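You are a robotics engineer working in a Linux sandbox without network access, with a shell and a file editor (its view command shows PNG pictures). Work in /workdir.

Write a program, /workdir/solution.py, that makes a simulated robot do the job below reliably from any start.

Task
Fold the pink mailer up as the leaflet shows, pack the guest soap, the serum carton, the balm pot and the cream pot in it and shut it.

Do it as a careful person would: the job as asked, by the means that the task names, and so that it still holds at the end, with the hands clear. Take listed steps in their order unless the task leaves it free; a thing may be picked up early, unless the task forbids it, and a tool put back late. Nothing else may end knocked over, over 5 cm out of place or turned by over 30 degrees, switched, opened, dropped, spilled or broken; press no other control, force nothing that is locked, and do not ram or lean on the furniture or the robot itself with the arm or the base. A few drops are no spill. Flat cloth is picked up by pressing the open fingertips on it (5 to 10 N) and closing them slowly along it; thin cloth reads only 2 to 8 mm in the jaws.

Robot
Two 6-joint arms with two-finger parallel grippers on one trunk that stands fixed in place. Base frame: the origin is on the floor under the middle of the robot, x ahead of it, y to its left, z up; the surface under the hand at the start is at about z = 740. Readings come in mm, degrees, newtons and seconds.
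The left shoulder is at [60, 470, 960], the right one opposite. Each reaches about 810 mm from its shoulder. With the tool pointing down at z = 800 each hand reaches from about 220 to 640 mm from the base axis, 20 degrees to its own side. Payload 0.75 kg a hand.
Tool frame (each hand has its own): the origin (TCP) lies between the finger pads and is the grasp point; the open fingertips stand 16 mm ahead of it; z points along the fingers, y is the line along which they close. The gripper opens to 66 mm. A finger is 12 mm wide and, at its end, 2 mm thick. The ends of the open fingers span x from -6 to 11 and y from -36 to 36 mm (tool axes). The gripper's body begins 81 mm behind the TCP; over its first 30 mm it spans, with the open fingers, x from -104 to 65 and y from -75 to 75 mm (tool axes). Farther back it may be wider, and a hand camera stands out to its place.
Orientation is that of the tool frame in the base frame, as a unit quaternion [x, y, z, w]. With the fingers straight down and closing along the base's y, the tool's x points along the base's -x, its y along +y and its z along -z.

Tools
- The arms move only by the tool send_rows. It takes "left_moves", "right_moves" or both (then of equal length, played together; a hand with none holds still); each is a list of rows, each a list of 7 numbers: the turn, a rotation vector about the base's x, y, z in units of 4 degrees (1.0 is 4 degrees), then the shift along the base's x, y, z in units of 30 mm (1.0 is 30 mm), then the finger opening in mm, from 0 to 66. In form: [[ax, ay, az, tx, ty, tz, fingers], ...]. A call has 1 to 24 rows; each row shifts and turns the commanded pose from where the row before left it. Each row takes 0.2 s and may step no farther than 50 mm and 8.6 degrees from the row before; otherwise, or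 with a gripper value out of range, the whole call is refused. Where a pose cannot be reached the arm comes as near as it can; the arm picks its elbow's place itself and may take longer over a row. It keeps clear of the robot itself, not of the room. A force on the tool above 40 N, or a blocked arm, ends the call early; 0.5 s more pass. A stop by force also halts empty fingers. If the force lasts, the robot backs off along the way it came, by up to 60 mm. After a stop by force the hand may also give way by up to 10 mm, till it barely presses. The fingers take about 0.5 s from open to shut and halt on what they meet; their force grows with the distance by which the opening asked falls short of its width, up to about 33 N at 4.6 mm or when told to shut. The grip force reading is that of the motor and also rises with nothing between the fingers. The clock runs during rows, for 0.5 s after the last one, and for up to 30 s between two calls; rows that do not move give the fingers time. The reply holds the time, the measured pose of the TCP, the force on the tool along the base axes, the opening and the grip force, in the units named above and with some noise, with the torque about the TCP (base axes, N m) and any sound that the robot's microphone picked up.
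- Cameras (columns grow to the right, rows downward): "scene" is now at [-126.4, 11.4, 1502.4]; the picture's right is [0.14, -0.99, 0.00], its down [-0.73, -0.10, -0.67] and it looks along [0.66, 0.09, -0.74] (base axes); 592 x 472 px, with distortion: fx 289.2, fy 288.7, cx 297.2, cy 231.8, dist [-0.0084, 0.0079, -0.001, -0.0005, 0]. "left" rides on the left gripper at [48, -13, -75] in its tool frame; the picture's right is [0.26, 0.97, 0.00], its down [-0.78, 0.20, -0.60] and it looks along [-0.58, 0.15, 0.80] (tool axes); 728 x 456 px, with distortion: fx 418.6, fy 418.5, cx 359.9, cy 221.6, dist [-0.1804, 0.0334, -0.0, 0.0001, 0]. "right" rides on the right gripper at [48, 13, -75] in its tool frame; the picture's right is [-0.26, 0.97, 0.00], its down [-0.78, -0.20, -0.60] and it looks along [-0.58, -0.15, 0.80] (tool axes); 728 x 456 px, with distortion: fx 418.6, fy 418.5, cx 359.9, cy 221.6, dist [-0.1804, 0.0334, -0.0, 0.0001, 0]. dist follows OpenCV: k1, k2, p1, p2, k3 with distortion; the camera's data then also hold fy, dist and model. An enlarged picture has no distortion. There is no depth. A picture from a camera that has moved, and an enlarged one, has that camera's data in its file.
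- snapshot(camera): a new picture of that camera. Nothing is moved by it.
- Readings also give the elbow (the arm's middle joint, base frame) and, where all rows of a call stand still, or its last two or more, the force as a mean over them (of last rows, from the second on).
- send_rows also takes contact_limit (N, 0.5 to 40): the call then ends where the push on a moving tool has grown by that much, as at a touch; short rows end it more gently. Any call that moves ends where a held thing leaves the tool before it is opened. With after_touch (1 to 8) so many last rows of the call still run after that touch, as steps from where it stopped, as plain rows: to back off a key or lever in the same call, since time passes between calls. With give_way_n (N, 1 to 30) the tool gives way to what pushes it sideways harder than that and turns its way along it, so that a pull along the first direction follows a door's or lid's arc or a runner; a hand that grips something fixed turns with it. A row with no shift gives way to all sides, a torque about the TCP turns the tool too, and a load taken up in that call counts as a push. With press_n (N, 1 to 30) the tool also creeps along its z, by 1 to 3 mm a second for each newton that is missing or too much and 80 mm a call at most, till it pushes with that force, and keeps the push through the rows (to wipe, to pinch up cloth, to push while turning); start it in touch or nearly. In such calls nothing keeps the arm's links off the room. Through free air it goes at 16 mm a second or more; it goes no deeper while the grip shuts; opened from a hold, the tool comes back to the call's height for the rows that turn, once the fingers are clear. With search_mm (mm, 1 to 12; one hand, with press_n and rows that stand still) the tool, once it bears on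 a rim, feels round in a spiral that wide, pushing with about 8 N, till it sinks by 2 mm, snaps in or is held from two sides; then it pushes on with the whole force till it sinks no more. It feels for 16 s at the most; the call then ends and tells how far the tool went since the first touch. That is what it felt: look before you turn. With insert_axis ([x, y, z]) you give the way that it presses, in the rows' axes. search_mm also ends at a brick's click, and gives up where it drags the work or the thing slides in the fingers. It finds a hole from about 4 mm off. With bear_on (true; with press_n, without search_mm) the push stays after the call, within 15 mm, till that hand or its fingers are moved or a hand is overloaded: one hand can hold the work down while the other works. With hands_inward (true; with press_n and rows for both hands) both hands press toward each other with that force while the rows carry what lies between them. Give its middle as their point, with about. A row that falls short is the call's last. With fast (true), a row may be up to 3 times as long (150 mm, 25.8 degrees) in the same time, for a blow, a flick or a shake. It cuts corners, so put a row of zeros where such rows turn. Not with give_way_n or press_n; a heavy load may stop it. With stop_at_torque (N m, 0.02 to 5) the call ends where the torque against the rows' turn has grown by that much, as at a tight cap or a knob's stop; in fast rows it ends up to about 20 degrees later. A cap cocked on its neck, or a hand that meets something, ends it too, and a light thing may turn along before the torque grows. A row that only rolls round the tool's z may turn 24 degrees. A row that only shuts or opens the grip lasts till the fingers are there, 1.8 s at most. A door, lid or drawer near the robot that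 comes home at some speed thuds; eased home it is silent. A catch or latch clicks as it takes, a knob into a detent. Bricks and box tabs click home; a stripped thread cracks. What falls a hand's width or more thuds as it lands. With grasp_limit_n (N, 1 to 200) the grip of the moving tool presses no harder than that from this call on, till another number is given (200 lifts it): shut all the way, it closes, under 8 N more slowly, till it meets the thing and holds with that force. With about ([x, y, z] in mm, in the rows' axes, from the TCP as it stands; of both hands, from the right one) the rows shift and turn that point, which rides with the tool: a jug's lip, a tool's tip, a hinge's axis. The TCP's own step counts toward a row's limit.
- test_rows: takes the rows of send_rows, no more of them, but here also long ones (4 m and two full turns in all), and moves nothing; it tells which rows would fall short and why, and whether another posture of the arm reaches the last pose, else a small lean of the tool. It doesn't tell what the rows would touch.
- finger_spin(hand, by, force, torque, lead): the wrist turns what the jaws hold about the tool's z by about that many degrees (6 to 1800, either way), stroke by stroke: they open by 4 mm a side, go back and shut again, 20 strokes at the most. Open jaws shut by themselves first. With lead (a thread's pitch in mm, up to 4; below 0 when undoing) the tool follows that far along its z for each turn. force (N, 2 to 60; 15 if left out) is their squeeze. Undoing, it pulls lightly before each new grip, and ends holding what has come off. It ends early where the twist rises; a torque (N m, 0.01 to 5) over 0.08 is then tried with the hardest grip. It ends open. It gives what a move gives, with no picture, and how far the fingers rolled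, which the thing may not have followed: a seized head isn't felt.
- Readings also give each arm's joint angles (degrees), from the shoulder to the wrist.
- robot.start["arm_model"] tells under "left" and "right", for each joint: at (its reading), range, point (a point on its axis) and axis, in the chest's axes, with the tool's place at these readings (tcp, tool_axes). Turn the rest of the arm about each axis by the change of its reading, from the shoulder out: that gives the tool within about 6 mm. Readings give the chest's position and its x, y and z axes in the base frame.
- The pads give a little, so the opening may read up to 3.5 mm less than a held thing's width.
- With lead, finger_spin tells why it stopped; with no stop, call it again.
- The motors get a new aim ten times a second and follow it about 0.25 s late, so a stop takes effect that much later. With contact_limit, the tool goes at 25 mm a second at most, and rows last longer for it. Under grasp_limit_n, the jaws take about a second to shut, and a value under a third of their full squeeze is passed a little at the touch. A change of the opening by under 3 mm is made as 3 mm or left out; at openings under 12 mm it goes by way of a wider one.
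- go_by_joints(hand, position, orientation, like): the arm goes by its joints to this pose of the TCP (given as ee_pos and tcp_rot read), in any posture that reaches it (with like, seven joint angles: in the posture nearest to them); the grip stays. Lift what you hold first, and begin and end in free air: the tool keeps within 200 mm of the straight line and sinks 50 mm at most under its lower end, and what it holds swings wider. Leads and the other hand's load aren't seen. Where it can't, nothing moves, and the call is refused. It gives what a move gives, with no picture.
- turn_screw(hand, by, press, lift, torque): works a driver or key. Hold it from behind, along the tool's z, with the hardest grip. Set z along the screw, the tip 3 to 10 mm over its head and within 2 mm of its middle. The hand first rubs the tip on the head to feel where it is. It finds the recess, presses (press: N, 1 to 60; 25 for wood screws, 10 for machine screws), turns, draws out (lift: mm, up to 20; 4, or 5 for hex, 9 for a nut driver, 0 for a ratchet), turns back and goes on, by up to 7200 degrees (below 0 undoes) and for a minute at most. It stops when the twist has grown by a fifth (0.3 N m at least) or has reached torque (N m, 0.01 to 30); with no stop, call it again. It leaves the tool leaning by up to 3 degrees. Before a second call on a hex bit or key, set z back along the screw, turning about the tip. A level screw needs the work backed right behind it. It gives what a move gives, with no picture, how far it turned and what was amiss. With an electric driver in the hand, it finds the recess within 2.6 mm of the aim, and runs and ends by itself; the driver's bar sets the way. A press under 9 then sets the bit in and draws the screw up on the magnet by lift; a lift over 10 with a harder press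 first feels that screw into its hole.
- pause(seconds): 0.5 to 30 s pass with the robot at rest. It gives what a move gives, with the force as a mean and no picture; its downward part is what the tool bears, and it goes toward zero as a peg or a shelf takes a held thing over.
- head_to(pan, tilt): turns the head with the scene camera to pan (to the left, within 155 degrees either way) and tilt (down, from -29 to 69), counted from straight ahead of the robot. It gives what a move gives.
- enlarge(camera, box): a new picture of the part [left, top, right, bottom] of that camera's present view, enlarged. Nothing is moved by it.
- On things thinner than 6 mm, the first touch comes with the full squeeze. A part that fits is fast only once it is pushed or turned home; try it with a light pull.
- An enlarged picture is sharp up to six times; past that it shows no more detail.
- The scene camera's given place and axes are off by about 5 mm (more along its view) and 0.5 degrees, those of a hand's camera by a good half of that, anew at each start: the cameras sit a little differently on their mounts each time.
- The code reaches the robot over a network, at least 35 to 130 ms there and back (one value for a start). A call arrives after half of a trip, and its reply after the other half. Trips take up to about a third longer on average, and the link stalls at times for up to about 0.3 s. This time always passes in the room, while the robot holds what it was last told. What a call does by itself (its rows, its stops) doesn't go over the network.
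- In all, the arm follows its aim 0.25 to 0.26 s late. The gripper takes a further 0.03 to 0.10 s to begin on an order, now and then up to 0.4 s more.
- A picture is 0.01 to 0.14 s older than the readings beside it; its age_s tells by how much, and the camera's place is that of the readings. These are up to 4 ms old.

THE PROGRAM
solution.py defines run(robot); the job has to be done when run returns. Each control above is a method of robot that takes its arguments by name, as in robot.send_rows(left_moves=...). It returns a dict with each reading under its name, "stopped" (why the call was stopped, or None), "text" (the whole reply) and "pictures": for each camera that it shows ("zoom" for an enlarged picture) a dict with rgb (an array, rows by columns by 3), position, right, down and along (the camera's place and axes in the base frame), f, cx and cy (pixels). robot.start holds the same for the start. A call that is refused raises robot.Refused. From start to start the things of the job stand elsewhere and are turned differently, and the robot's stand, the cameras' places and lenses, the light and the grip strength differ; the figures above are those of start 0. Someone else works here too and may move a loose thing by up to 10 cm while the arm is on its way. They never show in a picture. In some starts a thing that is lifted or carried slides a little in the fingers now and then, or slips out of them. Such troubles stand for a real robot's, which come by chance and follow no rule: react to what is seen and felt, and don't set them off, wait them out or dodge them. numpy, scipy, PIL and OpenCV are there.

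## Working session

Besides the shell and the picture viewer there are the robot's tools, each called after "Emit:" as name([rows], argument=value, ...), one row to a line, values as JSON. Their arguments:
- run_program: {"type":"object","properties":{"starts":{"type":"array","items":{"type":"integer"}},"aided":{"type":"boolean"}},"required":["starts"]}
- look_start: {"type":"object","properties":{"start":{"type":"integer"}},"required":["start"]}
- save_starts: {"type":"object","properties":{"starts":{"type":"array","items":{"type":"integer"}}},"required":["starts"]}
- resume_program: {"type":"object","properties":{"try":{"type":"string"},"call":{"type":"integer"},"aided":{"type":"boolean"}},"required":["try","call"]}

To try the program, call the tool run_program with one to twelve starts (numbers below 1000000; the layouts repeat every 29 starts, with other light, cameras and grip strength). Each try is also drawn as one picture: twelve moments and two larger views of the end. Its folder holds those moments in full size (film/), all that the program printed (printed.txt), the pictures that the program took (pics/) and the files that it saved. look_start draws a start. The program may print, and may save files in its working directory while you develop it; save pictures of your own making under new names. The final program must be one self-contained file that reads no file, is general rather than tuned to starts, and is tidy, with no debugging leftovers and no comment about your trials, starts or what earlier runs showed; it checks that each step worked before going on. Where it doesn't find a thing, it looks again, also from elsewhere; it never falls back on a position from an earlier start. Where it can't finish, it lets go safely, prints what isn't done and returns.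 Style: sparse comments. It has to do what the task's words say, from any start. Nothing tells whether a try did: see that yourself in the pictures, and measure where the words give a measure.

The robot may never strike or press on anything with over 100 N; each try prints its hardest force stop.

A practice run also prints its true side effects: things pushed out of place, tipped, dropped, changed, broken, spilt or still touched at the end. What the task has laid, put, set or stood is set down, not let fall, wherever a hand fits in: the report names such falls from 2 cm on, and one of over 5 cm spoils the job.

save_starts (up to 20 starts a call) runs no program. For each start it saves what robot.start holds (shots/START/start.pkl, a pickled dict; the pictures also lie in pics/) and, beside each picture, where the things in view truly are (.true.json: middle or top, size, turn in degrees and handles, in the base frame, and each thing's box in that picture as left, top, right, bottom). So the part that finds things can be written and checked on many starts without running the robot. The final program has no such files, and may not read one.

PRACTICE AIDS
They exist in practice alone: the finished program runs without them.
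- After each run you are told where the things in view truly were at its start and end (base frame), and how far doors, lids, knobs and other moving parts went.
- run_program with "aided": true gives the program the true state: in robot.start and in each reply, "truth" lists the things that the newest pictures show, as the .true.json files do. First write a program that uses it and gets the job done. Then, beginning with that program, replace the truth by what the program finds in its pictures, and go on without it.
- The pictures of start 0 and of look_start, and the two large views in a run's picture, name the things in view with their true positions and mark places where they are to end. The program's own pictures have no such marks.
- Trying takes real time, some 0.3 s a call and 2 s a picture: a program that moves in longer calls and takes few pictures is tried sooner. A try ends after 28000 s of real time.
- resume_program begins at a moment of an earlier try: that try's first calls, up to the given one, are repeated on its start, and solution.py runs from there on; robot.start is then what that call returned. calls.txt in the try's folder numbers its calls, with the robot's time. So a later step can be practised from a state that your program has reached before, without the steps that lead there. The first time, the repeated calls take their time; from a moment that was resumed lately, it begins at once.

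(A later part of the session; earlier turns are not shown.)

```bash
cd /workdir/dev && cat d_vis.py e_cal.py && cat old/d_vis_v1.py | sed -n '/def hand_camera/,$p'
```

```text
# ---------------------------------------------------------------- seeing

NAMES = list(PANELS)
FLAPS = NAMES[1:]


def panel_edges():
    """Points along the panels' edges in the flat blank, their outward normals, their panels and which are creases."""
    found = []
    for i, (name, (parent, crease, out, outline)) in enumerate(PANELS.items()):
        outline = np.array(outline, float)
        hinges = [(c, o) for other, (p, c, o, _) in PANELS.items() if p and name in (p, other)]
        for a, b in zip(outline, np.roll(outline, -1, 0)):
            bent = any(abs((a - c) @ o) + abs((b - c) @ o) < .5 for c, o in hinges)
            n = unit(b - a)[::-1] * (1, -1)
            n *= np.sign(n @ (a + b - 2 * outline.mean(0)))
            count = int(np.linalg.norm(b - a) // (8 if bent else 4.5))
            found += [(*(a + (b - a) * (k + .5) / count), CARD / 2, *n, 0, i, bent) for k in range(count)]
    found = np.array(found)
    return found[:, :3], found[:, 3:6], found[:, 6].astype(int), found[:, 7] > 0


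def panel_masks():
    masks = np.zeros((len(NAMES), 512, 512), np.uint8)
    for mask, (_, _, _, outline) in zip(masks, PANELS.values()):
        cv2.fillPoly(mask, [np.round((np.array(outline) + 224) * 8).astype(np.int32)], 1, shift=3)
    return masks > 0


EDGE, NORMAL, OWNER, BENT = panel_edges()
MASKS = panel_masks()


def sample(image, uv):
    u = uv.reshape(len(uv), -1, 2).astype(np.float32)
    got = cv2.remap(image, u[..., 0], u[..., 1], cv2.INTER_LINEAR, borderMode=cv2.BORDER_CONSTANT)
    return got.reshape(uv.shape[:-1] + image.shape[2:])


def tone(rgb):
    """About 1 on the pink card, -1 on the blue mat and 0 on grey things and cut edges."""
    r, g, b = np.moveaxis(cv2.GaussianBlur(rgb.astype(np.float32), (0, 0), .7), 2, 0)
    p = (r - g - np.maximum(0, g - b)) / (r + g + b + 30)
    card, mat = p[(p > .02) & (b > g) & (r > .85 * b) & (r > 120)], p[(b - r > .25 * b) & (g > r) & (b > g) & (b > 100)]
    high = np.percentile(card, 35) if len(card) > 200 else .06
    low = np.percentile(mat, 60) if len(mat) > 200 else -.07
    return np.clip((2 * p - high - low) / (high - low), -1, 1.3).astype(np.float32)


class View:
    """A picture with its lens and the pose of its camera."""

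    def __init__(self, picture):
        self.rgb = np.asarray(picture['rgb'])
        self.tone = tone(self.rgb)
        self.size = vec(*self.rgb.shape[1::-1])
        self.focal = vec(picture['f'], picture.get('fy', picture['f']))
        self.centre = vec(picture['cx'], picture['cy'])
        self.dist = None if picture.get('dist') is None else np.array(picture['dist'], float)
        self.t = vec(*picture['position'])
        self.R = Rotation.from_matrix(np.stack([picture[k] for k in ('right', 'down', 'along')], 1)).as_matrix()

    def project(self, P, moved=np.zeros(6)):
        """moved: a further turn of the camera about its own axes, and a shift."""
        V = (P - self.t - moved[3:]) @ self.R @ rv(moved[:3])
        xy = V[..., :2] / np.maximum(V[..., 2:], 5)
        if self.dist is not None:
            k1, k2, p1, p2, k3 = self.dist
            x, y = xy[..., 0], xy[..., 1]
            r = np.minimum(x * x + y * y, 2.5)
            s = 1 + r * (k1 + r * (k2 + r * k3))
            xy = np.stack([x * s + 2 * p1 * x * y + p2 * (r + 2 * x * x),
                           y * s + p1 * (r + 2 * y * y) + 2 * p2 * x * y], -1)
        return self.centre + self.focal * xy

    def scale(self, P):
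        """Pixels to a millimetre at P."""
        return self.focal[0] / ((P - self.t) @ self.R[:, 2])

    def box(self, P, radius):
        """The part of the picture that shows a ball round P."""
        half = min(radius * self.scale(P), self.size[1] / 2) * self.size / self.size[1]
        low = np.clip(self.project(P) - half, 0, self.size - 2 * half)
        return [*low, *(low + 2 * half)]


class Fit:
    """Matches the mailer's cut edges to a picture.

    Its state: a correction of the camera (6), the mailer's place (3), its backward tilt and the flaps' angles."""

    def __init__(self, view, place, angles):
        self.view = view
        self.guess = np.r_[np.zeros(6), place, 0, [angles[name] for name in FLAPS]]
        self.x = self.guess.copy()
        self.scale = view.scale(frame(place)[1])
        self.width = max(2.5, 3.2 * self.scale)

    def frames(self, x):
        M, origin = frame(x[6:9])
        origin, M = origin + M @ (np.eye(3) - rx(-x[9])) @ vec(0, 56.5 * np.sign(x[9]), 0), M @ rx(-x[9])
        R, t = map(np.array, zip(*fold(dict(zip(FLAPS, x[10:]))).values()))
        return M @ R, origin + t @ M.T

    def edges(self, x):
        """The edge points that should show: their flat places, panels, pixels, normals and which lie before card."""
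        R, t = self.frames(x)
        eye = self.view.t + x[3:6]
        P, N = np.einsum('nij,nj->ni', R[OWNER], EDGE) + t[OWNER], np.einsum('nij,nj->ni', R[OWNER], NORMAL)
        ray = (eye - P) / np.linalg.norm(eye - P, axis=1)[:, None]
        cut, face = (ray * N).sum(1), (ray * R[OWNER, :, 2]).sum(1)
        start, way = (P + 3.5 * N - t[:, None]) @ R, ray @ R
        far = (CARD / 2 - start[..., 2]) / np.where(np.abs(way[..., 2]) < 1e-3, 1e-3, way[..., 2])
        cell = np.clip(start[..., :2] + far[..., None] * way[..., :2] + 224.5, 0, 511).astype(int)
        hit = MASKS[np.arange(len(NAMES))[:, None], cell[..., 1], cell[..., 0]] & (np.arange(len(NAMES))[:, None] != OWNER)
        backed = hit.any(0)
        flat = EDGE + np.outer(np.sign(face) * (cut < 0), CARD / 2 * UP) + .5 * BENT[:, None] * NORMAL
        cut = (cut > .4) & ~BENT
        P = np.einsum('nij,nj->ni', R[OWNER], flat) + t[OWNER]
        uv = self.view.project(P, x[:6])
        along = self.view.project(P + np.cross(R[OWNER, :, 2], N), x[:6]) - uv
        n = along[:, ::-1] * (1, -1) / (np.linalg.norm(along, axis=1)[:, None] + 1e-9)
        n *= np.sign(((self.view.project(P + N, x[:6]) - uv) * n).sum(1))[:, None]
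        keep = ~(hit & (far > -4)).any(0) & (~backed | cut) & np.all((uv > 3) & (uv < self.view.size - 4), 1)
        return flat[keep], OWNER[keep], uv[keep], n[keep], backed[keep], cut[keep]

    def probe(self, x, reach):
        """For each edge point: how far off along its normal the picture has the edge, and whether it shows or lacks it."""
        flat, owner, uv, n, backed, cut = self.edges(x)
        if not len(uv):
            return flat, owner, uv, n, np.zeros(0), np.zeros(0, bool), np.zeros(0, bool)
        w, half = int(round(2 * self.width)), int(np.ceil(2 * reach * self.scale))
        s = np.arange(-half - 2 * w, half + 2 * w + 1) / 2
        v = sample(self.view.tone, uv[:, None] + s[:, None] * n[:, None])
        inner, middle, outer = v[:, :-2 * w], v[:, w:-w], v[:, 2 * w:]
        soft = cv2.blur(v, (w + 1 | 1, 1))
        step = (soft[:, w // 2:-2 * w + w // 2] - soft[:, w + w // 2:-w + w // 2]) * (outer < -.55) * ((inner > .3) | cut[:, None] & (inner > -.3))
        valley = 2.5 * (np.minimum(inner, outer) - middle) * (np.minimum(inner, outer) > .5) * cut[:, None]
        response, s = np.maximum(step, valley), s[w:-w]
        best = (response * (np.abs(s) <= half / 2) * (1 - .3 * np.abs(s) / half)).argmax(1)
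        peak = response[np.arange(len(uv)), best]
        weight = np.maximum(response - .6 * peak[:, None], 0) * (np.abs(s - s[best, None]) <= w / 2)
        shown = peak > .6
        near = v[:, half + w:half + 3 * w + 1]
        lacking = ~shown & ((near.min(1) > .5) | (near.max(1) < -.55))
        return flat, owner, uv, n, (weight * s).sum(1) / (weight.sum(1) + 1e-9), shown, lacking

    def tally(self, x, reach=2):
        """How many edge points of each panel the picture shows, and how many it lacks."""
        _, owner, _, _, _, shown, lacking = self.probe(x, reach)
        return np.bincount(owner[shown], minlength=len(NAMES)), np.bincount(owner[lacking], minlength=len(NAMES))

    def score(self, x, reach=2):
        shown, lacking = self.tally(x, reach)
        return shown.sum() - lacking.sum()

    def refine(self, spread, reaches):
        """Least squares, from coarse to fine; spread is how far each part of the state may be off the guess."""
        free = np.flatnonzero(spread)
        self.info = np.diag(1 / spread[free] ** 2)
        for reach in reaches:
            flat, owner, uv, n, off, shown, _ = self.probe(self.x, reach)
            if shown.sum() < 12:
                break
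            flat, owner, uv, n, off = flat[shown], owner[shown], uv[shown], n[shown], off[shown] / self.scale

            def moved(x):
                R, t = self.frames(x)
                P = np.einsum('nij,nj->ni', R[owner], flat) + t[owner]
                return ((self.view.project(P, x[:6]) - uv) * n).sum(1) / self.scale

            J = np.stack([moved(self.x + .1 * np.eye(len(self.x))[i]) / .1 for i in free], 1)
            noise, change = max(1, reach / 3), np.zeros(len(free))
            for tolerance in (reach, reach / 2, reach / 4, reach / 4):
                weight = 1 / (1 + ((off - J @ change) / max(tolerance, .6)) ** 2) ** 2 / noise ** 2
                self.info = J.T @ (weight[:, None] * J) + np.diag(1 / spread[free] ** 2)
                change = np.linalg.solve(self.info, J.T @ (weight * off) + (self.guess - self.x)[free] / spread[free] ** 2)
            self.x[free] += change
        self.spread = np.zeros(len(self.x))
        self.spread[free] = np.sqrt(np.diag(np.linalg.inv(self.info)))

    def scan(self, name):
        """Tries a flap at all angles; tells whether another one suits the picture clearly better."""
        i = 10 + FLAPS.index(name)
        trials = np.tile(self.x, (100, 1))
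        trials[:, i] = np.linspace(-50, 150, 100) if name not in ('back', 'lid') else self.x[i] + np.linspace(-60, 60, 100)
        scores = np.array([self.score(x, 3) for x in trials]) - np.abs(trials[:, i] - self.x[i]) / 12
        if scores.max() < self.score(self.x, 3) + 4:
            return False
        self.x[i] = self.guess[i] = trials[scores.argmax(), i]
        return True

    def search(self, turn, span):
        """Looks for the silhouette within span millimetres and turn degrees of the guess."""
        cell, half = 4, int(span + 380) // 4
        grid = cell * np.stack(np.meshgrid(*[np.arange(-half, half + 1.)] * 2), -1) + self.x[6:8]
        ground = sample(self.view.tone, self.view.project(np.dstack([grid, np.full(grid.shape[:2], TABLE)])))
        ground = np.sign(ground) * np.clip(2 * np.abs(ground) - .7, 0, 1)
        found = []
        for yaw in self.x[8] + np.arange(-turn, turn + 1, 3):
            shape = np.zeros((191, 191), np.float32)
            for R, t, name in zip(*self.frames(np.r_[self.x[:8], yaw, self.x[9:]]), NAMES):
                ray = np.c_[PANELS[name][3], np.full(len(PANELS[name][3]), CARD)] @ R.T + t - self.view.t
                shadow = self.view.t[:2] + ray[:, :2] * (TABLE - self.view.t[2]) / ray[:, 2:]
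                cv2.fillPoly(shape, [np.round(((shadow - self.x[6:8]) / cell + 95) * 8).astype(np.int32)], 1, shift=3)
            ring = cv2.dilate(shape, np.ones((9, 9), np.uint8)) - shape
            _, best, _, at = cv2.minMaxLoc(cv2.matchTemplate(ground, shape - ring, cv2.TM_CCORR))
            found.append((best, *(self.x[6:8] + cell * (vec(*at) + 95 - half)), yaw))
        self.x[6:9] = self.guess[6:9] = max(found)[1:]

    def follow(self, loose=()):
        """Fits place and angles, starting from what was expected; tells whether the mailer is there."""
        spread = np.r_[np.zeros(6), 15, 15, 6, .7, [10 if name in loose else 2 for name in FLAPS]]
        self.refine(spread, (12, 8, 5, 3, 2))
        tried = set()
        for _ in range(4):
            shown, lacking = self.tally(self.x)
            wrong = [name for name, s, l in zip(NAMES, shown, lacking) if l >= 4 and l > .5 * s]
            wrong += [PANELS[name][0] for name in wrong]
            if not any(self.scan(name) for name in FLAPS if name in wrong and name not in tried and not tried.add(name)):
                break
            self.refine(spread, (5, 3, 2))
        shown, lacking = self.tally(self.x)
        return shown.sum() >= 25 and shown.sum() > 3 * lacking.sum()


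def camera_over_blank(view, place):
    """The camera's pose in the frame of the flat blank and the weight of that finding; None if it isn't seen."""
    fit = Fit(view, place, dict.fromkeys(FLAPS, 0))
    fit.search(12, 90)
    fit.refine(np.r_[5, 5, 5, 30, 30, 30, np.zeros(20)], (16, 12, 8, 5, 3, 2, 2))
    shown, lacking = fit.tally(fit.x)
    if shown.sum() < 60 or lacking.sum() > .15 * shown.sum():
        return None
    M, origin = frame(fit.x[6:9])
    axes = np.eye(6)
    axes[3:, 3:] = M
    return (view.t + fit.x[3:6] - origin) @ M, M.T @ view.R @ rv(fit.x[:3]), axes.T @ fit.info @ axes


def hand_camera(side, q, offset, mount, given):
    """True pose of a hand's camera from its given pose."""
    (p0, R0), (p1, R1) = fk(side, q), fk(side, q + offset)
    turn = R1 @ R0.T
    return p1 + turn @ (given[0] - p0) + R1 @ mount[:3], turn @ given[1] @ rv(mount[3:])


def fit_arms(shots, guess):
    """Joint offsets and camera mounts of both arms and the blank's x, y and yaw, from views of the blank."""
    spread = np.tile(vec(1.5, .3, .4, 3, 1.5, 3, 3, 3, 3, .3, .3, .3), 2)
    first = {'left': 0, 'right': 12}

    def misfit(x):
        origin, M = vec(x[24], x[25], TABLE), rz(x[26])
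        out = [x[:24] / spread]
        for side, q, given, (t, R, weight) in shots:
            k = first[side]
            tc, Rc = hand_camera(side, q, x[k:k + 6], x[k + 6:k + 12], given)
            out.append(weight @ np.r_[logr(R.T @ M.T @ Rc), (tc - origin) @ M - t])
        return np.concatenate(out)

    floor = np.diag(vec(.06, .06, .06, .35, .35, .35) ** 2)
    shots = [(s, q, g, (t, R, np.linalg.cholesky(np.linalg.inv(.25 * np.linalg.inv(info) + floor)).T))
             for s, q, g, (t, R, info) in shots]
    fit = least_squares(misfit, np.r_[np.zeros(24), guess], loss='soft_l1', f_scale=2)
    return {s: fit.x[k:k + 12] for s, k in first.items()}, fit.x[24:], np.sqrt(np.mean(fit.fun[24:] ** 2))


HAND_POINTS = np.array([[0, 35, 16], [0, -35, 16], [-110, 22, -90], [-110, -22, -90], [-85, 0, -135], [66, 13, -85],
                        [66, -13, -85], [20, 75, -75], [-20, 75, -75], [20, -75, -75], [-20, -75, -75],
                        [0, 30, -200], [0, -30, -200]], float)
PARK = {s: Pose(vec(330, 450 * k, 1060), DOWN, 66) for s, k in SIDE.items()}


def survey_poses(side, place):
    """Varied postures whose camera shows the blank."""
    M, origin, k = rz(place[2]), vec(place[0], place[1], TABLE), SIDE[side]
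    eye, sight = vec(49, -13 * k, -75), unit([-.45, .13 * k, .9])
    rng, found = np.random.default_rng(0), []
    for _ in range(6000):
        R = rz(rng.uniform(-180, 180)) @ ry(rng.uniform(0, 55)) @ rz(rng.uniform(-180, 180)) @ DOWN
        if (R @ sight)[2] > -.7:
            continue
        p = origin + M @ vec(0, 35, 0) - R @ (sight * rng.uniform(280, 350) + eye)
        q, B = ik(side, p, R), p + HAND_POINTS @ R.T
        if q is None or slack(q) < 12 or q[4] < 25 or abs(q[3]) > 70 or abs(q[5]) > 130 or B[:, 2].min() < 860:
            continue
        if np.any((B[:, 0] < 220) & (B[:, 2] < 900)) or np.any((B[:, 0] > 430) & (B[:, 1] > 20) & (B[:, 2] < 1050)):
            continue
        found.append((q, Pose(p, R, 66)))
        if len(found) == 150:
            break
    Q = np.array([q for q, _ in found]) * vec(1, 1, 1, 1.5, 1.5, .7)
    chosen = [int(np.linalg.norm(Q - Q.mean(0), axis=1).argmin())]
    while len(chosen) < min(6, len(found)):
        chosen.append(int(np.linalg.norm(Q[:, None] - Q[chosen], axis=2).min(1).argmax()))
    return [found[i][1] for i in sorted(chosen, key=lambda i: Q[i, 5] * k)]


def calibrate(body, place):
    shots = []
    for side, arm in body.arms.items():
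        for pose in survey_poses(side, place):
            body.swing({side: pose})
            view = View(body.look(side))
            M, origin = rz(place[2]), vec(place[0], place[1], TABLE)
            fit = fit_blank(view, (view.t - origin) @ M, M.T @ view.R)
            if fit is not None:
                shots.append((side, arm.q.copy(), view.given, fit))
        body.swing({side: PARK[side]})
    errors, place, rms = fit_arms(shots, place)
    for side, arm in body.arms.items():
        arm.offset, arm.mount = errors[side][:6], errors[side][6:]
        arm.goal = Pose(*fk(side, arm.target + arm.offset), 66)
    note('cal', len(shots), rms, errors, place)
    return place
```

```bash
cd /workdir/dev && cat m_job.py
```

```text
# ---------------------------------------------------------------- the job

OTHER = {'left': 'right', 'right': 'left'}
WORK = vec(385, -110, -120)
SQUARE = vec(360, -135, -90)
ACROSS = vec(400, 0, -105)
PACK = vec(355, -18, -97)
# name: length, width, height, its place in the box and the hand's lean there
ITEMS = {'guest soap': (58, 38, 20, (43, 5), (-5, -15)), 'serum carton': (62, 22, 22, (1, 5), (0, -15)),
         'balm pot': (40, 40, 18, (-42, 26), (5, -25)), 'cream pot': (38, 38, 22, (-42, -19), (5, -8))}
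HOLD = {'left': (-33, 8, tool((-6, -20), 66)), 'right': (40, 4, tool((9, -17), 85))}
CREASE = 280.0
FINGERS = np.array([(u * (5.5 + .325 * d), v * np.interp(d, (0, 16, 36, 51, 66), (2, 7.5, 17, 23, 26)), -d)
                    for d in range(0, 67, 2) for u in (-1, 1) for v in (-1, 1)])


def natural(side, P):
    """Tool axes for a fingertip at P: upright, or leaning back as far as the reach needs."""
    back = unit((shoulder(side) - P)[:2])
    for lean in range(0, 41, 2):
        R = tool(lean * back, atand(back[1], back[0]))
        if np.linalg.norm(P - (HAND + 16.5) * R[:, 2] - shoulder(side)) < 565:
            return R


def steps(first, last, step):
    return np.linspace(first, last, int(abs(last - first) / step) + 2)[1:]


def kept(angle):
    """The bend that a crease keeps from a fold to this angle."""
    return .58 * (angle - 13)


class Job:
    def __init__(self, body, place):
        self.body, self.place = body, np.array(place, float)
        self.angles = {name: 0.0 for name in PANELS}

    def tip(self, p, R, gap=0.0, finger=0, force=(0, 0, 0)):
        return tip_pose(self.place, p, R, gap, finger, force)

    def goal(self, side):
        return self.body.arms[side].goal

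    def rise(self, *sides, by=60, gap=None):
        """Takes the load off and lifts the hands straight up."""
        free = {s: self.goal(s).but(force=(0, 0, 0)) for s in sides}
        self.body.go({s: [g, g.but((0, 0, by), gap)] for s, g in free.items()})

    def travel(self, poses, height=110):
        """Takes the hands up, across and to straight above the poses."""
        def raised(p):
            return p.but(max(0, TABLE + height - p.p[2]) * UP, force=0 * UP)
        low = {s: raised(self.goal(s)) for s in poses if self.goal(s).p[2] < TABLE + height - 5}
        if low:
            self.body.go(low)
        self.body.swing({s: raised(p) for s, p in poses.items()})

    def bear(self, poses, force, near=None):
        """Brings shut fingertips down on the card and presses with them; tells how much higher they found it."""
        if not near:
            self.travel(poses)
        self.body.go({s: p.but((0, 0, 8)) for s, p in poses.items()}, rest=1)
        self.body.settle(*poses, within=2)
        self.body.go({s: [p, p.but(force=-14 * UP)] for s, p in poses.items()}, step=3, rest=1)
        found = {s: self.body.arms[s].miss()[2] * UP for s in poses}
        self.body.go({s: [p.but(found[s], force=-f * UP) for f in (14, force)] for s, p in poses.items()}, rest=1)
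        return found

    def grip_poses(self, grips, place):
        M, origin = frame(place)
        poses = {}
        for side, (x, y, *axes) in grips.items():
            P = origin + M @ vec(x, y, axes[1] if len(axes) > 1 else CARD)
            R = M @ axes[0] if axes else natural(side, P)
            if R is None or P[0] < 262:
                return None
            poses[side] = Pose(P - 16.5 * R[:, 2], R)
        return poses

    def slide(self, grips, target, force=20, stay=None):
        count = int(max(np.linalg.norm((target - self.place)[:2]) / 10, abs(target - self.place)[2] / 3, 3))
        stages = [self.grip_poses(grips, p) for p in np.linspace(self.place, target, count + 1)]
        found = self.bear(stages[0], force)
        paths = {}
        for s in grips:
            track = [step[s].but(found[s]) for step in stages]
            paths[s] = [b.but(force=.4 * force * unit(b.p - a.p) - force * UP) for a, b in zip(track, track[1:])]
            paths[s] += [paths[s][-1], track[-1].but(force=-force * UP)]
        self.body.go(paths)
        self.rise(*(s for s in grips if s != stay), by=80)
        self.place = target.copy()

    def arrange(self, target, within):
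        """Slides the flat blank to where both hands can work on it."""
        both = {'left': (-130, -15), 'right': (125, 20)}
        for _ in range(5):
            off = target - self.place
            if np.hypot(off[0], off[1]) < within and abs(off[2]) < within / 3:
                return
            shift = vec(off[0], off[1] - 10, 0)
            part = next((t for t in np.linspace(0, 1, 6) if self.grip_poses(both, self.place + t * shift)), 1)
            if part > 0:
                self.slide({'right': (45, 25)}, self.place + min(1, part + .2) * shift)
            else:
                self.slide(both, target)
            self.locate()
        raise Failed('the blank does not slide into place')

    def on(self, panel, x, y, off=0.0, **angles):
        """A point of a panel, off its middle plane toward the inside, and the panel's axes."""
        R, t = fold({**self.angles, **{k.replace('_', ' '): v for k, v in angles.items()}})[panel]
        return R @ vec(x, y, CARD / 2 + off) + t, R

    def hold(self, side, x, y, lean, camera):
        self.bear({side: self.tip((x, y, CARD), tool(lean, camera))}, 21)

    def brace(self, side, force):
        """The holding hand's pose, pushing back against a force of the other hand."""
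        held = self.goal(side)
        return held.but(force=held.force[2] * UP - .6 * force * vec(1, 1, 0))

    def lifter(self, panel, along, camera, lean=(0, 0), skew=0.0):
        """A maker of poses for the open finger that works from outside on a wall, by angle and distance from its crease."""
        out = vec(*PANELS[panel][2], 0)
        axis = np.abs(np.cross(UP, out))
        hinge = vec(*PANELS[panel][1], CARD / 2) + along * axis

        def at(angle, r, tilt, push=0, lift=0, down=0, deep=0, gap=62, finger=1):
            R = rv(tilt * np.cross(UP, out)) @ tool(lean, camera)
            way, inward = cosd(angle) * out + sind(angle) * UP, cosd(angle) * UP - sind(angle) * out
            return self.tip(hinge + r * way - CARD / 2 * inward + deep * R[:, 2], R, gap,
                            finger * np.sign(R[:, 1] @ out), lift * inward - push * unit(way + skew * axis) - down * UP)
        return at

    def flick(self, side, at, r, push, lift, angles):
        """Sets a fingertip against a flat edge and lifts it by friction, far enough for the crease to keep a bend."""
        body, other = self.body, OTHER[side]
        self.travel({side: at(0, r + 4, 4)})
        body.go({side: at(0, r + 4, 4, deep=-7)}, rest=1)
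        body.settle(side)
        body.go({side: [at(0, r + 4, 4), at(0, r + 4, 4, down=2), at(0, r - 1, 4, 2, down=3)]}, step=3)
        last = at(0, r - 1, 4, push, down=3)
        body.go({side: last, other: self.brace(other, last.force)}, rest=1)
        off = body.arms[side].miss() * vec(1, 1, 0)
        self.locate('hooked')
        body.play({side: [at(a, r - 1, 4 + a / 4, push * min(1, 32 / a), min(a / 15, 1) * lift).but(off) for a in angles]})
        top = angles[-1]
        body.go({side: [at(top, r + 3, 4 + top / 4), at(top, r + 12, 4 + top / 4, deep=-40)],
                 other: self.brace(other, 0 * UP)})

    def sweep(self, side, arc, firm=False):
        """Follows an arc while the other hand holds against it; if firm, pushes on till the end is reached."""
        body, other = self.body, OTHER[side]
        body.play({side: arc + arc[-1:], other: [self.brace(other, p.force) for p in arc]})
        for _ in range(3 * firm):
            last = self.goal(side)
            way = unit(last.force)
            short = -body.arms[side].miss() @ way
            if short < 1 or np.linalg.norm(last.force) > 24:
                break
            body.go({side: last.but(force=last.force + min(short, 6) * way)}, rest=1)

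    def scoop(self, side, at, edge, start, top, tilt, deep, gap, step):
        """Gets the finger under a raised edge; gives the poses that take the panel on to top degrees."""
        below = min(deep, (edge * sind(start) - 1) / cosd(tilt(start)))
        before = at(start, edge + 10, tilt(start), deep=below - 3, gap=gap)
        self.travel({side: before})
        self.body.go({side: before}, rest=1)
        self.body.settle(side, within=2)

        def pose(a, load):
            lift = np.clip(load, 0, 1) * CREASE / (edge - deep / 2)
            if a + tilt(a) < 90:
                return at(a, edge, tilt(a), lift=lift, deep=min(deep, below + edge * sind(a - start) / 2), gap=gap)
            return at(a, edge - deep, tilt(a), lift=lift, gap=gap)

        self.body.go({side: pose(start, 0)}, step=6)
        return [pose(a, (a - start) / 12) for a in steps(start, top, step)]

    def fold_front(self, top):
        at = self.lifter('front', -36, 0)
        self.sweep('left', self.scoop('left', at, 57.8, self.angles['front'], top, lambda a: 25, 18, 32, 8), True)
        rest = kept(top) - 8
        self.sweep('left', [at(a, 40, 25, lift=min(7, (a - rest) / 6), gap=32) for a in steps(top, rest, 12)])
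        self.rise('left')

    def fold_back(self, top):
        """Takes the wall over by the tuck, then slides down the lid and presses on the wall itself."""
        start = self.angles['back'] + .7 * self.angles['lid']
        self.sweep('right', self.scoop('right', self.lifter('back', -10, 0, (24, 0)), 219, start, 130,
                                       lambda a: np.interp(a, (0, 40, 100, 130), (16, 30, 35, 55)), 24, 50, 6))
        self.locate('130', 220, (0, 40, 70))
        slide = []
        for r in steps(195, 48, 14):
            at = self.lifter('back', np.interp(r, (48, 195), (-45, -10)), 0, (np.interp(r, (48, 195), (8, 24)), 0))
            slide.append(at(130, r, np.interp(r, (48, 160), (22, 55)), lift=CREASE / r,
                            gap=np.interp(r, (110, 170), (0, 50))))
        self.sweep('right', slide)
        self.locate('slid', 220, (0, 40, 70))
        self.sweep('right', [at(a, 48, 22, lift=np.interp(a, (138, 160), (6, 14)), gap=0) for a in steps(130, top, 5)], True)
        self.locate('top', 220, (0, 40, 70))
        self.sweep('right', [at(a, 48, np.interp(a, (80, 130), (38, 22)), lift=np.interp(a, (85, 140), (0, 6)),
                                gap=np.interp(a, (100, 150), (50, 0)), finger=-1)
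                             for a in steps(top, 80, 8)])
        self.body.go({'right': self.goal('right').but(frame(self.place)[0] @ vec(45, 30, 15))})

    def against(self, panel, x, y, R, force, gap=0.0, finger=0, **angles):
        """The pose of a finger (0: both, shut), with its tip over x, y of a panel, that pushes on its outside."""
        P, A = self.on(panel, x, y, -CARD / 2, **angles)
        outline = np.array(PANELS[panel][3], np.float32)
        hull = FINGERS.copy()
        hull[hull[:, 1] * finger < 0, 1] = 0
        ahead = max(w for u, v, w in hull @ R.T @ A if cv2.pointPolygonTest(outline, (x + u, y + v), False) >= 0)
        return self.tip(P - ahead * A[:, 2], R, gap, finger, force * A[:, 2])

    def fold_ear(self, side, wall, top):
        name, k, start = '%s %s ear' % (side, wall), SIDE[side], self.angles['%s %s ear' % (side, wall)]
        outward = frame(self.place)[0] @ vec(-k, 0, 0)

        def pose(a, load):
            t, load = np.clip((a - 20) / 140, 0, 1), np.clip(load, 0, 1)
            if wall == 'front':
                r, y, R = 33, -96, tool((-k * 10, 10 * t - 4), 90 + k * (20 + 25 * t))
            else:
                r, y, R = 42 - 6 * t, 86, tool((-k * (42 - 4 * k - 11 * t), -6 - 20 * t), 90 + k * 32)
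            give = {wall: self.angles[wall] + 5 * load * cosd(a)}
            return self.against(name, -k * (90 + r), y, R, load * 90 / r, **give, **{name: a})

        first = pose(start - 18, 0)
        away = first.but(30 * outward + 25 * UP)
        self.travel({side: away}, 90)
        self.body.go({side: [away, first]}, rest=1)
        self.sweep(side, [pose(a, (a - start) / 15) for a in steps(start - 18, top, 11)], True)
        self.locate('top', 130, (-k * 70, 0, 40))
        self.sweep(side, [pose(a, (a - 85) / 50) for a in steps(top, 72, 14)])
        self.body.go({side: self.goal(side).but(50 * outward + 30 * UP)})

    def stand(self, side, wall):
        """Pushes a wall that its ears have laid back upright again."""
        k = SIDE[side]
        outward = frame(self.place)[0] @ vec(-k, 0, 0)
        if wall == 'front':
            panel, x, y, R, top, force = wall, 68, -98, tool((-k * 10, 6), 270 - k * 35), 95, 2
        else:
            panel, x, y, R, top, force = side + ' wing', 112, 172, tool((-k * 10, 18), 270 - k * 20), 97, 1
        arc = [self.against(panel, -k * x, y, R, force * np.clip((a - 60) / 30, 0, 1), **{wall: a})
               for a in steps(self.angles[wall] - 16, top, 7)]
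        self.enter(side, arc[0])
        self.sweep(side, arc)
        self.locate('top', 130, (-k * 70, 0, 40))
        self.sweep(side, [p.but(force=0 * UP) for p in arc[-2:1:-1]])
        self.body.go({side: self.goal(side).but(70 * outward + 10 * UP)})

    def enter(self, side, pose, rise=20):
        """Comes in from the hand's own end of the box, having turned clear of the lid."""
        M, origin = frame(self.place)

        def outside(p):
            x, y, z = (p.p - origin) @ M
            return Pose(origin + M @ vec(-SIDE[side] * max(235, abs(x)), np.clip(y, -40, 90), max(z, 90)), p.R, p.gap)
        self.body.go({side: outside(self.goal(side))})
        self.body.swing({side: outside(pose)})
        self.body.go({side: [pose.but(M @ vec(-SIDE[side] * 50, 0, rise)), pose]}, rest=1)

    def raise_side(self, side):
        name = side + ' outer'

        def at(a, *args, **more):
            return self.lifter(name, 0, 90, (0, np.interp(a, (45, 100), (-1, -10))))(a, *args, **more)
        tip = self.on(side + ' inner', -SIDE[side] * 214.4, 0)[0]
        start = atand(tip[2] - CARD / 2, abs(tip[0]) - 93.3)
        self.sweep(side, self.scoop(side, at, 117, start, 108, lambda a: 20, 18, 50, 7))
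        self.watch(side, 'pass1')
        self.sweep(side, [at(a, 104, 20, lift=np.clip((a - 55) / 25, 0, 2), gap=50) for a in steps(108, 45, 10)])
        self.body.go({side: self.goal(side).but(70 * UP)})

    def roll_side(self, side):
        """The inner finger takes the inner wall over and down, the outer one backs the outer wall."""
        k = SIDE[side]

        def pose(p, tilt, gap, force, lean=-12):
            R = tool((-k * tilt, lean), 90 + k * (lean + 12))
            return self.tip((-k * p[0], 0, p[1]), R, gap, np.sign(k * R[0, 1]), (-k * force[0], 0, force[1]))

        def rising(a, load):
            out, up = vec(cosd(22), -sind(22)), vec(sind(22), cosd(22))
            edge = vec(93.3, CARD / 2) + 120 * vec(cosd(a), sind(a))
            return pose(edge - 25 * up + 13 * out, 22, 62, np.clip(load, 0, 1) * 1.6 * vec(-sind(a), cosd(a)),
                        np.interp(a, (55, 104), (-2, -12)))

        def rolling(a):
            top = min(a - 25, 90)
            p = vec(93, 59.5) + 6.8 * vec(-sind(top), cosd(top)) + 35 * vec(-sind(a), cosd(a)) + 2 * vec(cosd(a), sind(a))
            tilt = np.interp(a, (80, 140), (22, 0))
            gap = min(62, (95.5 + np.interp(a, (100, 135), (20, 0)) - p[0]) / cosd(tilt))
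            return pose(p, tilt, gap, (np.interp(a, (30, 90, 120), (-4, -1, -2)), np.interp(a, (30, 90, 130), (-2.5, -5, -6))))

        start = self.angles[side + ' outer'] + 6
        self.travel({side: rising(start - 14, 0)})
        self.body.go({side: rising(start - 14, 0)}, rest=1)
        self.sweep(side, [rising(a, (a - start) / 12) for a in steps(start - 14, 104, 7)] + [rolling(a) for a in steps(40, 115, 8)])
        self.withdraw(OTHER[side], 18)
        self.body.play({side: [rolling(a) for a in steps(115, 150, 8)]})
        self.watch(side, 'rolled')

    def lock_side(self, side):
        """Pinches the wall shut at its foot, so that the tabs ride over the base, and rocks them into their slots."""
        k, body = SIDE[side], self.body

        def astride(depth, rock, gap, width, down=0):
            way, across = vec(-k * sind(rock), 0, -cosd(rock)), vec(k * cosd(rock), 0, -sind(rock))
            return self.tip(vec(-k * 95.2, 0, 59.5) + depth * way + width / 2 * across, tool((k * rock, -12), 90), gap,
                            force=-down * UP)

        body.go({side: [astride(51, 0, 31, 31, 3), astride(51, 0, 31, 10, 2)]}, step=4, rest=1)
        body.play({side: [astride(51, 0, 0, 10, 2)] * 6})
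        self.watch(side, 'shut')
        body.go({side: [astride(50, a, 0, (9 + 50 * sind(a)) / cosd(a), 8) for a in (4, 8, 12)]}, turn=2, rest=1)
        self.watch(side, 'rocked')
        body.play({side: [astride(50, 12, 34, 20)] * 3})
        body.go({side: [astride(45, 0, 34, 10), astride(-25, 0, 34, 10), astride(-25, 0, 0, 10)]}, rest=1)
        top = self.tip((-k * 88.5, 0, 61), tool((-k * 8, -12), 90 + k * 55))
        body.go({side: top.but(12 * UP)}, rest=1)
        body.settle(side, within=1.5)
        body.go({side: [top, top.but(force=frame(self.place)[0] @ vec(k * 2, 0, -24))]}, step=4, rest=2)
        self.watch(side, 'pressed')
        self.rise(side)

    def station(self, side):
        return self.tip((-SIDE[side] * 170, -45, 115), tool((-SIDE[side] * 6, -10), 90 + SIDE[side] * 20))

    def reach_in(self, side):
        """Comes in along the front wall and holds the base down."""
        x, y, R = HOLD[side]
        self.body.swing({side: self.station(side)})
        self.body.go({side: self.tip((x, -40, 105), R)})
        self.bear({side: self.tip((x, y, CARD), R)}, 21, 105)

    def withdraw(self, side, aside=0):
        """Takes a hand up out of the box and along the front wall to its own side."""
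        M, origin = frame(self.place)
        free = self.goal(side).but(force=0 * UP)
        x, y, z = (free.p - origin) @ M
        self.body.go({side: [free, free.but(M @ vec(-SIDE[side] * aside, -10, 35)),
                             free.but(M @ vec(-SIDE[side] * 2 * aside, -42 - y, 100)), self.station(side)]})

    def drag(self, side, shift):
        """Slides the box with the hand that holds it down."""
        held = self.goal(side)
        pull = held.but(force=held.force[2] * (UP - .4 * unit(shift)))
        self.body.go({side: [pull, pull.but(shift), held.but(shift)]}, step=10)
        self.place[:2] += shift[:2]

    def fold_wing(self, side):
        """The front finger takes the wing round; pinched flat on the lid, it then stays square to it."""
        name, k, body = side + ' wing', SIDE[side], self.body
        M = frame(self.place)[0]
        R = tool((-k * 45, 0), 90 + k * 90)
        front, lid = -np.sign(R[1, 1]), self.on('lid', 0, 168)[0][1]

        def pose(a, load):
            r, load = np.interp(a, (90, 130), (41, 36)), np.clip(load, 0, 1)
            gap = np.clip(r * sind(a) + np.interp(a, (0, 90, 110, 150), (14, 26, 26, 5)), 0, 64)
            give = {'lid': self.angles['lid'] + 11 * load * max(0, cosd(a))}
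            return self.against(name, -k * (82.3 + r), 168, R, load * 4.5, gap, front, **give, **{name: a})

        start = self.angles[name]
        first = pose(start - 20, 0)
        self.enter(side, first)
        self.sweep(side, [pose(a, (a - start) / 15) for a in steps(start - 20, 150, 10)])
        self.watch(side, 'round')
        flat = self.tip((-k * 48, lid - 1.5, 112), R, self.goal(side).gap)
        body.go({side: flat}, step=4)
        body.play({side: [flat.but(gap=0)] * 8})
        self.watch(side, 'flat')
        self.sweep(side, [pose(a, (a - 100) / 50) for a in steps(160, 70, 12)])
        body.go({side: self.goal(side).but(M @ vec(-k * 70, 0, 20))})

    def back_up(self):
        """Sets the right hand's fingertips behind the back wall, so that the box cannot slide away."""
        M = frame(self.place)[0]
        stop = self.against('back', 15, 94, tool((50, 35), 114), 0)
        self.body.go({'right': self.goal('right').but(M @ vec(max(0, 215 - ((self.goal('right').p - stop.p) @ M)[0]), 0, 40))})
        self.body.swing({'right': stop.but(M @ vec(170, 12, 40))})
        self.body.go({'right': [stop.but(M @ vec(40, 12, 5)), stop.but(M @ vec(0, 8, 0))]}, rest=1)
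        self.body.settle('right', within=1.5)
        self.body.go({'right': stop}, step=3)

    def crease_tuck(self, top):
        """Takes the tuck by its corner and turns it forward."""
        body = self.body

        def pose(a, gap, back=0):
            P, A = self.on('tuck', -50, 250, tuck=a)
            way = sind(18) * A[:, 0] - cosd(18) * A[:, 1]
            return self.tip(P - back * way, aim(way, -A[:, 2]), gap)

        start = self.angles['tuck']
        body.go({'left': self.goal('left').but(max(0, TABLE + 230 - self.goal('left').p[2]) * UP)})
        body.swing({'left': pose(start, 44, 45)})
        body.go({'left': pose(start, 44)}, rest=1)
        body.play({'left': [pose(start, 0)] * 6})
        self.watch('left', 'held')
        load = frame(self.place)[0] @ vec(0, 2.5, -3)
        self.sweep('left', [pose(a, 0).but(force=min(1, (a - start) / 13) * load) for a in steps(start, top, 4)])
        self.watch('left', 'turned')
        self.sweep('left', [pose(a, 0) for a in steps(top, kept(top), 6)])
        body.play({'left': [pose(kept(top), 30)] * 2})
        body.go({'left': pose(kept(top), 30, 45)})

    def close_lid(self):
        """The lower finger steers the tuck in behind the front wall while the upper one brings the lid down."""
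        body, M = self.body, frame(self.place)[0]

        def axes(tilt):
            return rx(tilt) @ tool((np.interp(tilt, (-12, 40), (-32, -10)), 0), 180)

        def steering(tuck, tilt, load):
            R = axes(tilt)
            p = self.against('tuck', 0, 260, R, 0, 50, -np.sign(R[:, 1] @ rx(tilt)[:, 1]), tuck=tuck)
            return p.but(force=-6 * np.clip(load, 0, 1) * UP)

        def corner(lid, tilt, load, gap=None):
            R, across = axes(tilt), rx(tilt)[:, 1]
            (T, A), (P, B) = self.on('tuck', 0, 258, -CARD / 2, lid=lid, tuck=116), self.on('lid', 0, 200, -CARD / 2, lid=lid)
            gap = gap or (P - T) @ B[:, 2] / (across @ B[:, 2])
            return self.tip(T, R, gap, -np.sign(R[:, 1] @ across), 6 * A[:, 2] + 4.5 * np.clip(load, 0, 1) * B[:, 2])

        def pressing(lid, y, tilt, gap, force):
            R = axes(tilt)
            P, A = self.on('lid', 0, y, -CARD / 2, lid=lid)
            return self.tip(P, R, gap, np.sign(R[1, 1]), force * A[:, 2])

        lid, tuck = self.angles['lid'], self.angles['tuck']
        first = steering(tuck - 20, 55, 0)
        body.go({'left': [first.but(M @ vec(0, -30, 25)), first]}, rest=1)
        self.sweep('left', [steering(a, 55, (a - tuck) / 12) for a in steps(tuck - 20, 114, 7)]
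                   + [corner(lid, t, 0, 50) for t in steps(55, -12, 5)])
        self.watch('left', 'steered')
        self.sweep('left', [corner(a, np.interp(a, (0, 22, 70), (-12, -6, 35)), (a - lid) / 12) for a in steps(lid, 45, 4)])
        self.watch('left', 'half')
        self.sweep('left', [corner(a, np.interp(a, (0, 22, 70), (-12, -6, 35)), 1) for a in steps(45, 69, 4)])
        self.watch('left', 'in')
        body.go({'left': [pressing(70, 189, 35, 40, 4), pressing(72, 192, 18, 62, 5)], 'right': self.brace('right', 0 * UP)}, turn=4)
        self.watch('left', 'over')
        body.go({'left': [pressing(80, 205, 14, 62, 8), pressing(90, 213, 10, 62, 10), pressing(90, 213, 10, 62, 22)]}, step=4, rest=2)
        self.watch('left', 'down')
        self.rise('left')

    def grasp_axes(self, name, P, turn):
        """The tool axes for taking a thing that leave the arm the most room."""
        length, width, _, _, lean = ITEMS[name]

        def room(R):
            q, B = ik('left', P - 23 * R[:, 2], R), P + (HAND_POINTS - 23 * UP) @ R.T
            if q is None or abs(q[4]) < 12:
                return -99
            plate = np.maximum(B[:, 0] - 170, B[:, 2] - 850).min()
            column = np.linalg.norm((B - shoulder('left'))[:, :2], axis=1).min() - 95
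            return min(slack(q), abs(q[4]), plate, column, 30) - .05 * (B[:, 0].max() - P[0])

        turns = turn + 90 + (np.arange(0, 360, 180) if length > width else np.arange(0, 360, 15))
        return max((rz(a) @ tool((0, lean[1]), 90) for a in turns), key=room)

    def pack(self, name):
        body, arm = self.body, self.body.arms['left']
        length, width, height, slot, lean = ITEMS[name]
        M, origin = frame(self.place)
        inside = M @ tool(lean, 90)
        via = Pose(vec(320, 250, 870), inside, 66)
        P, turn = self.find(name)
        R = self.grasp_axes(name, P, turn)
        grasp = Pose(P + 12 * UP - 10 * R[:, 2], R, min(66, width + 26))
        body.go({'left': via})
        body.swing({'left': grasp.but(90 * UP)})
        body.go({'left': grasp.but(30 * UP)}, rest=1)
        body.settle('left')
        body.go({'left': grasp}, step=10, rest=1)
        body.play({'left': [grasp.but(gap=0)]}, grasp_limit_n=8)
        note(name, 'gap', arm.gap, body.reply['left_grip_force'], arm.miss())
        body.go({'left': grasp.but(90 * UP, 0)}, step=15)
        body.swing({'left': via.but(gap=0)})
        down = Pose(origin + M @ vec(*slot, CARD + 12) - 10 * inside[:, 2], inside)
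        station = Pose(origin + M @ vec(-150, -45, 125), inside)
        above = down.but(-95 * inside[:, 2])
        body.go({'left': [station, above, down.but(-30 * inside[:, 2])]}, rest=1)
        body.settle('left')
        body.go({'left': [down.but(10 * UP), down.but(force=-2 * UP)]}, step=6, rest=1)
        note(name, 'gap', arm.gap, body.reply['left_grip_force'], arm.miss() @ M)
        loose = arm.gap + 6
        body.play({'left': [down.but(gap=loose)] * 2})
        body.go({'left': [above.but(gap=loose), station.but(gap=loose)]}, step=15)
```

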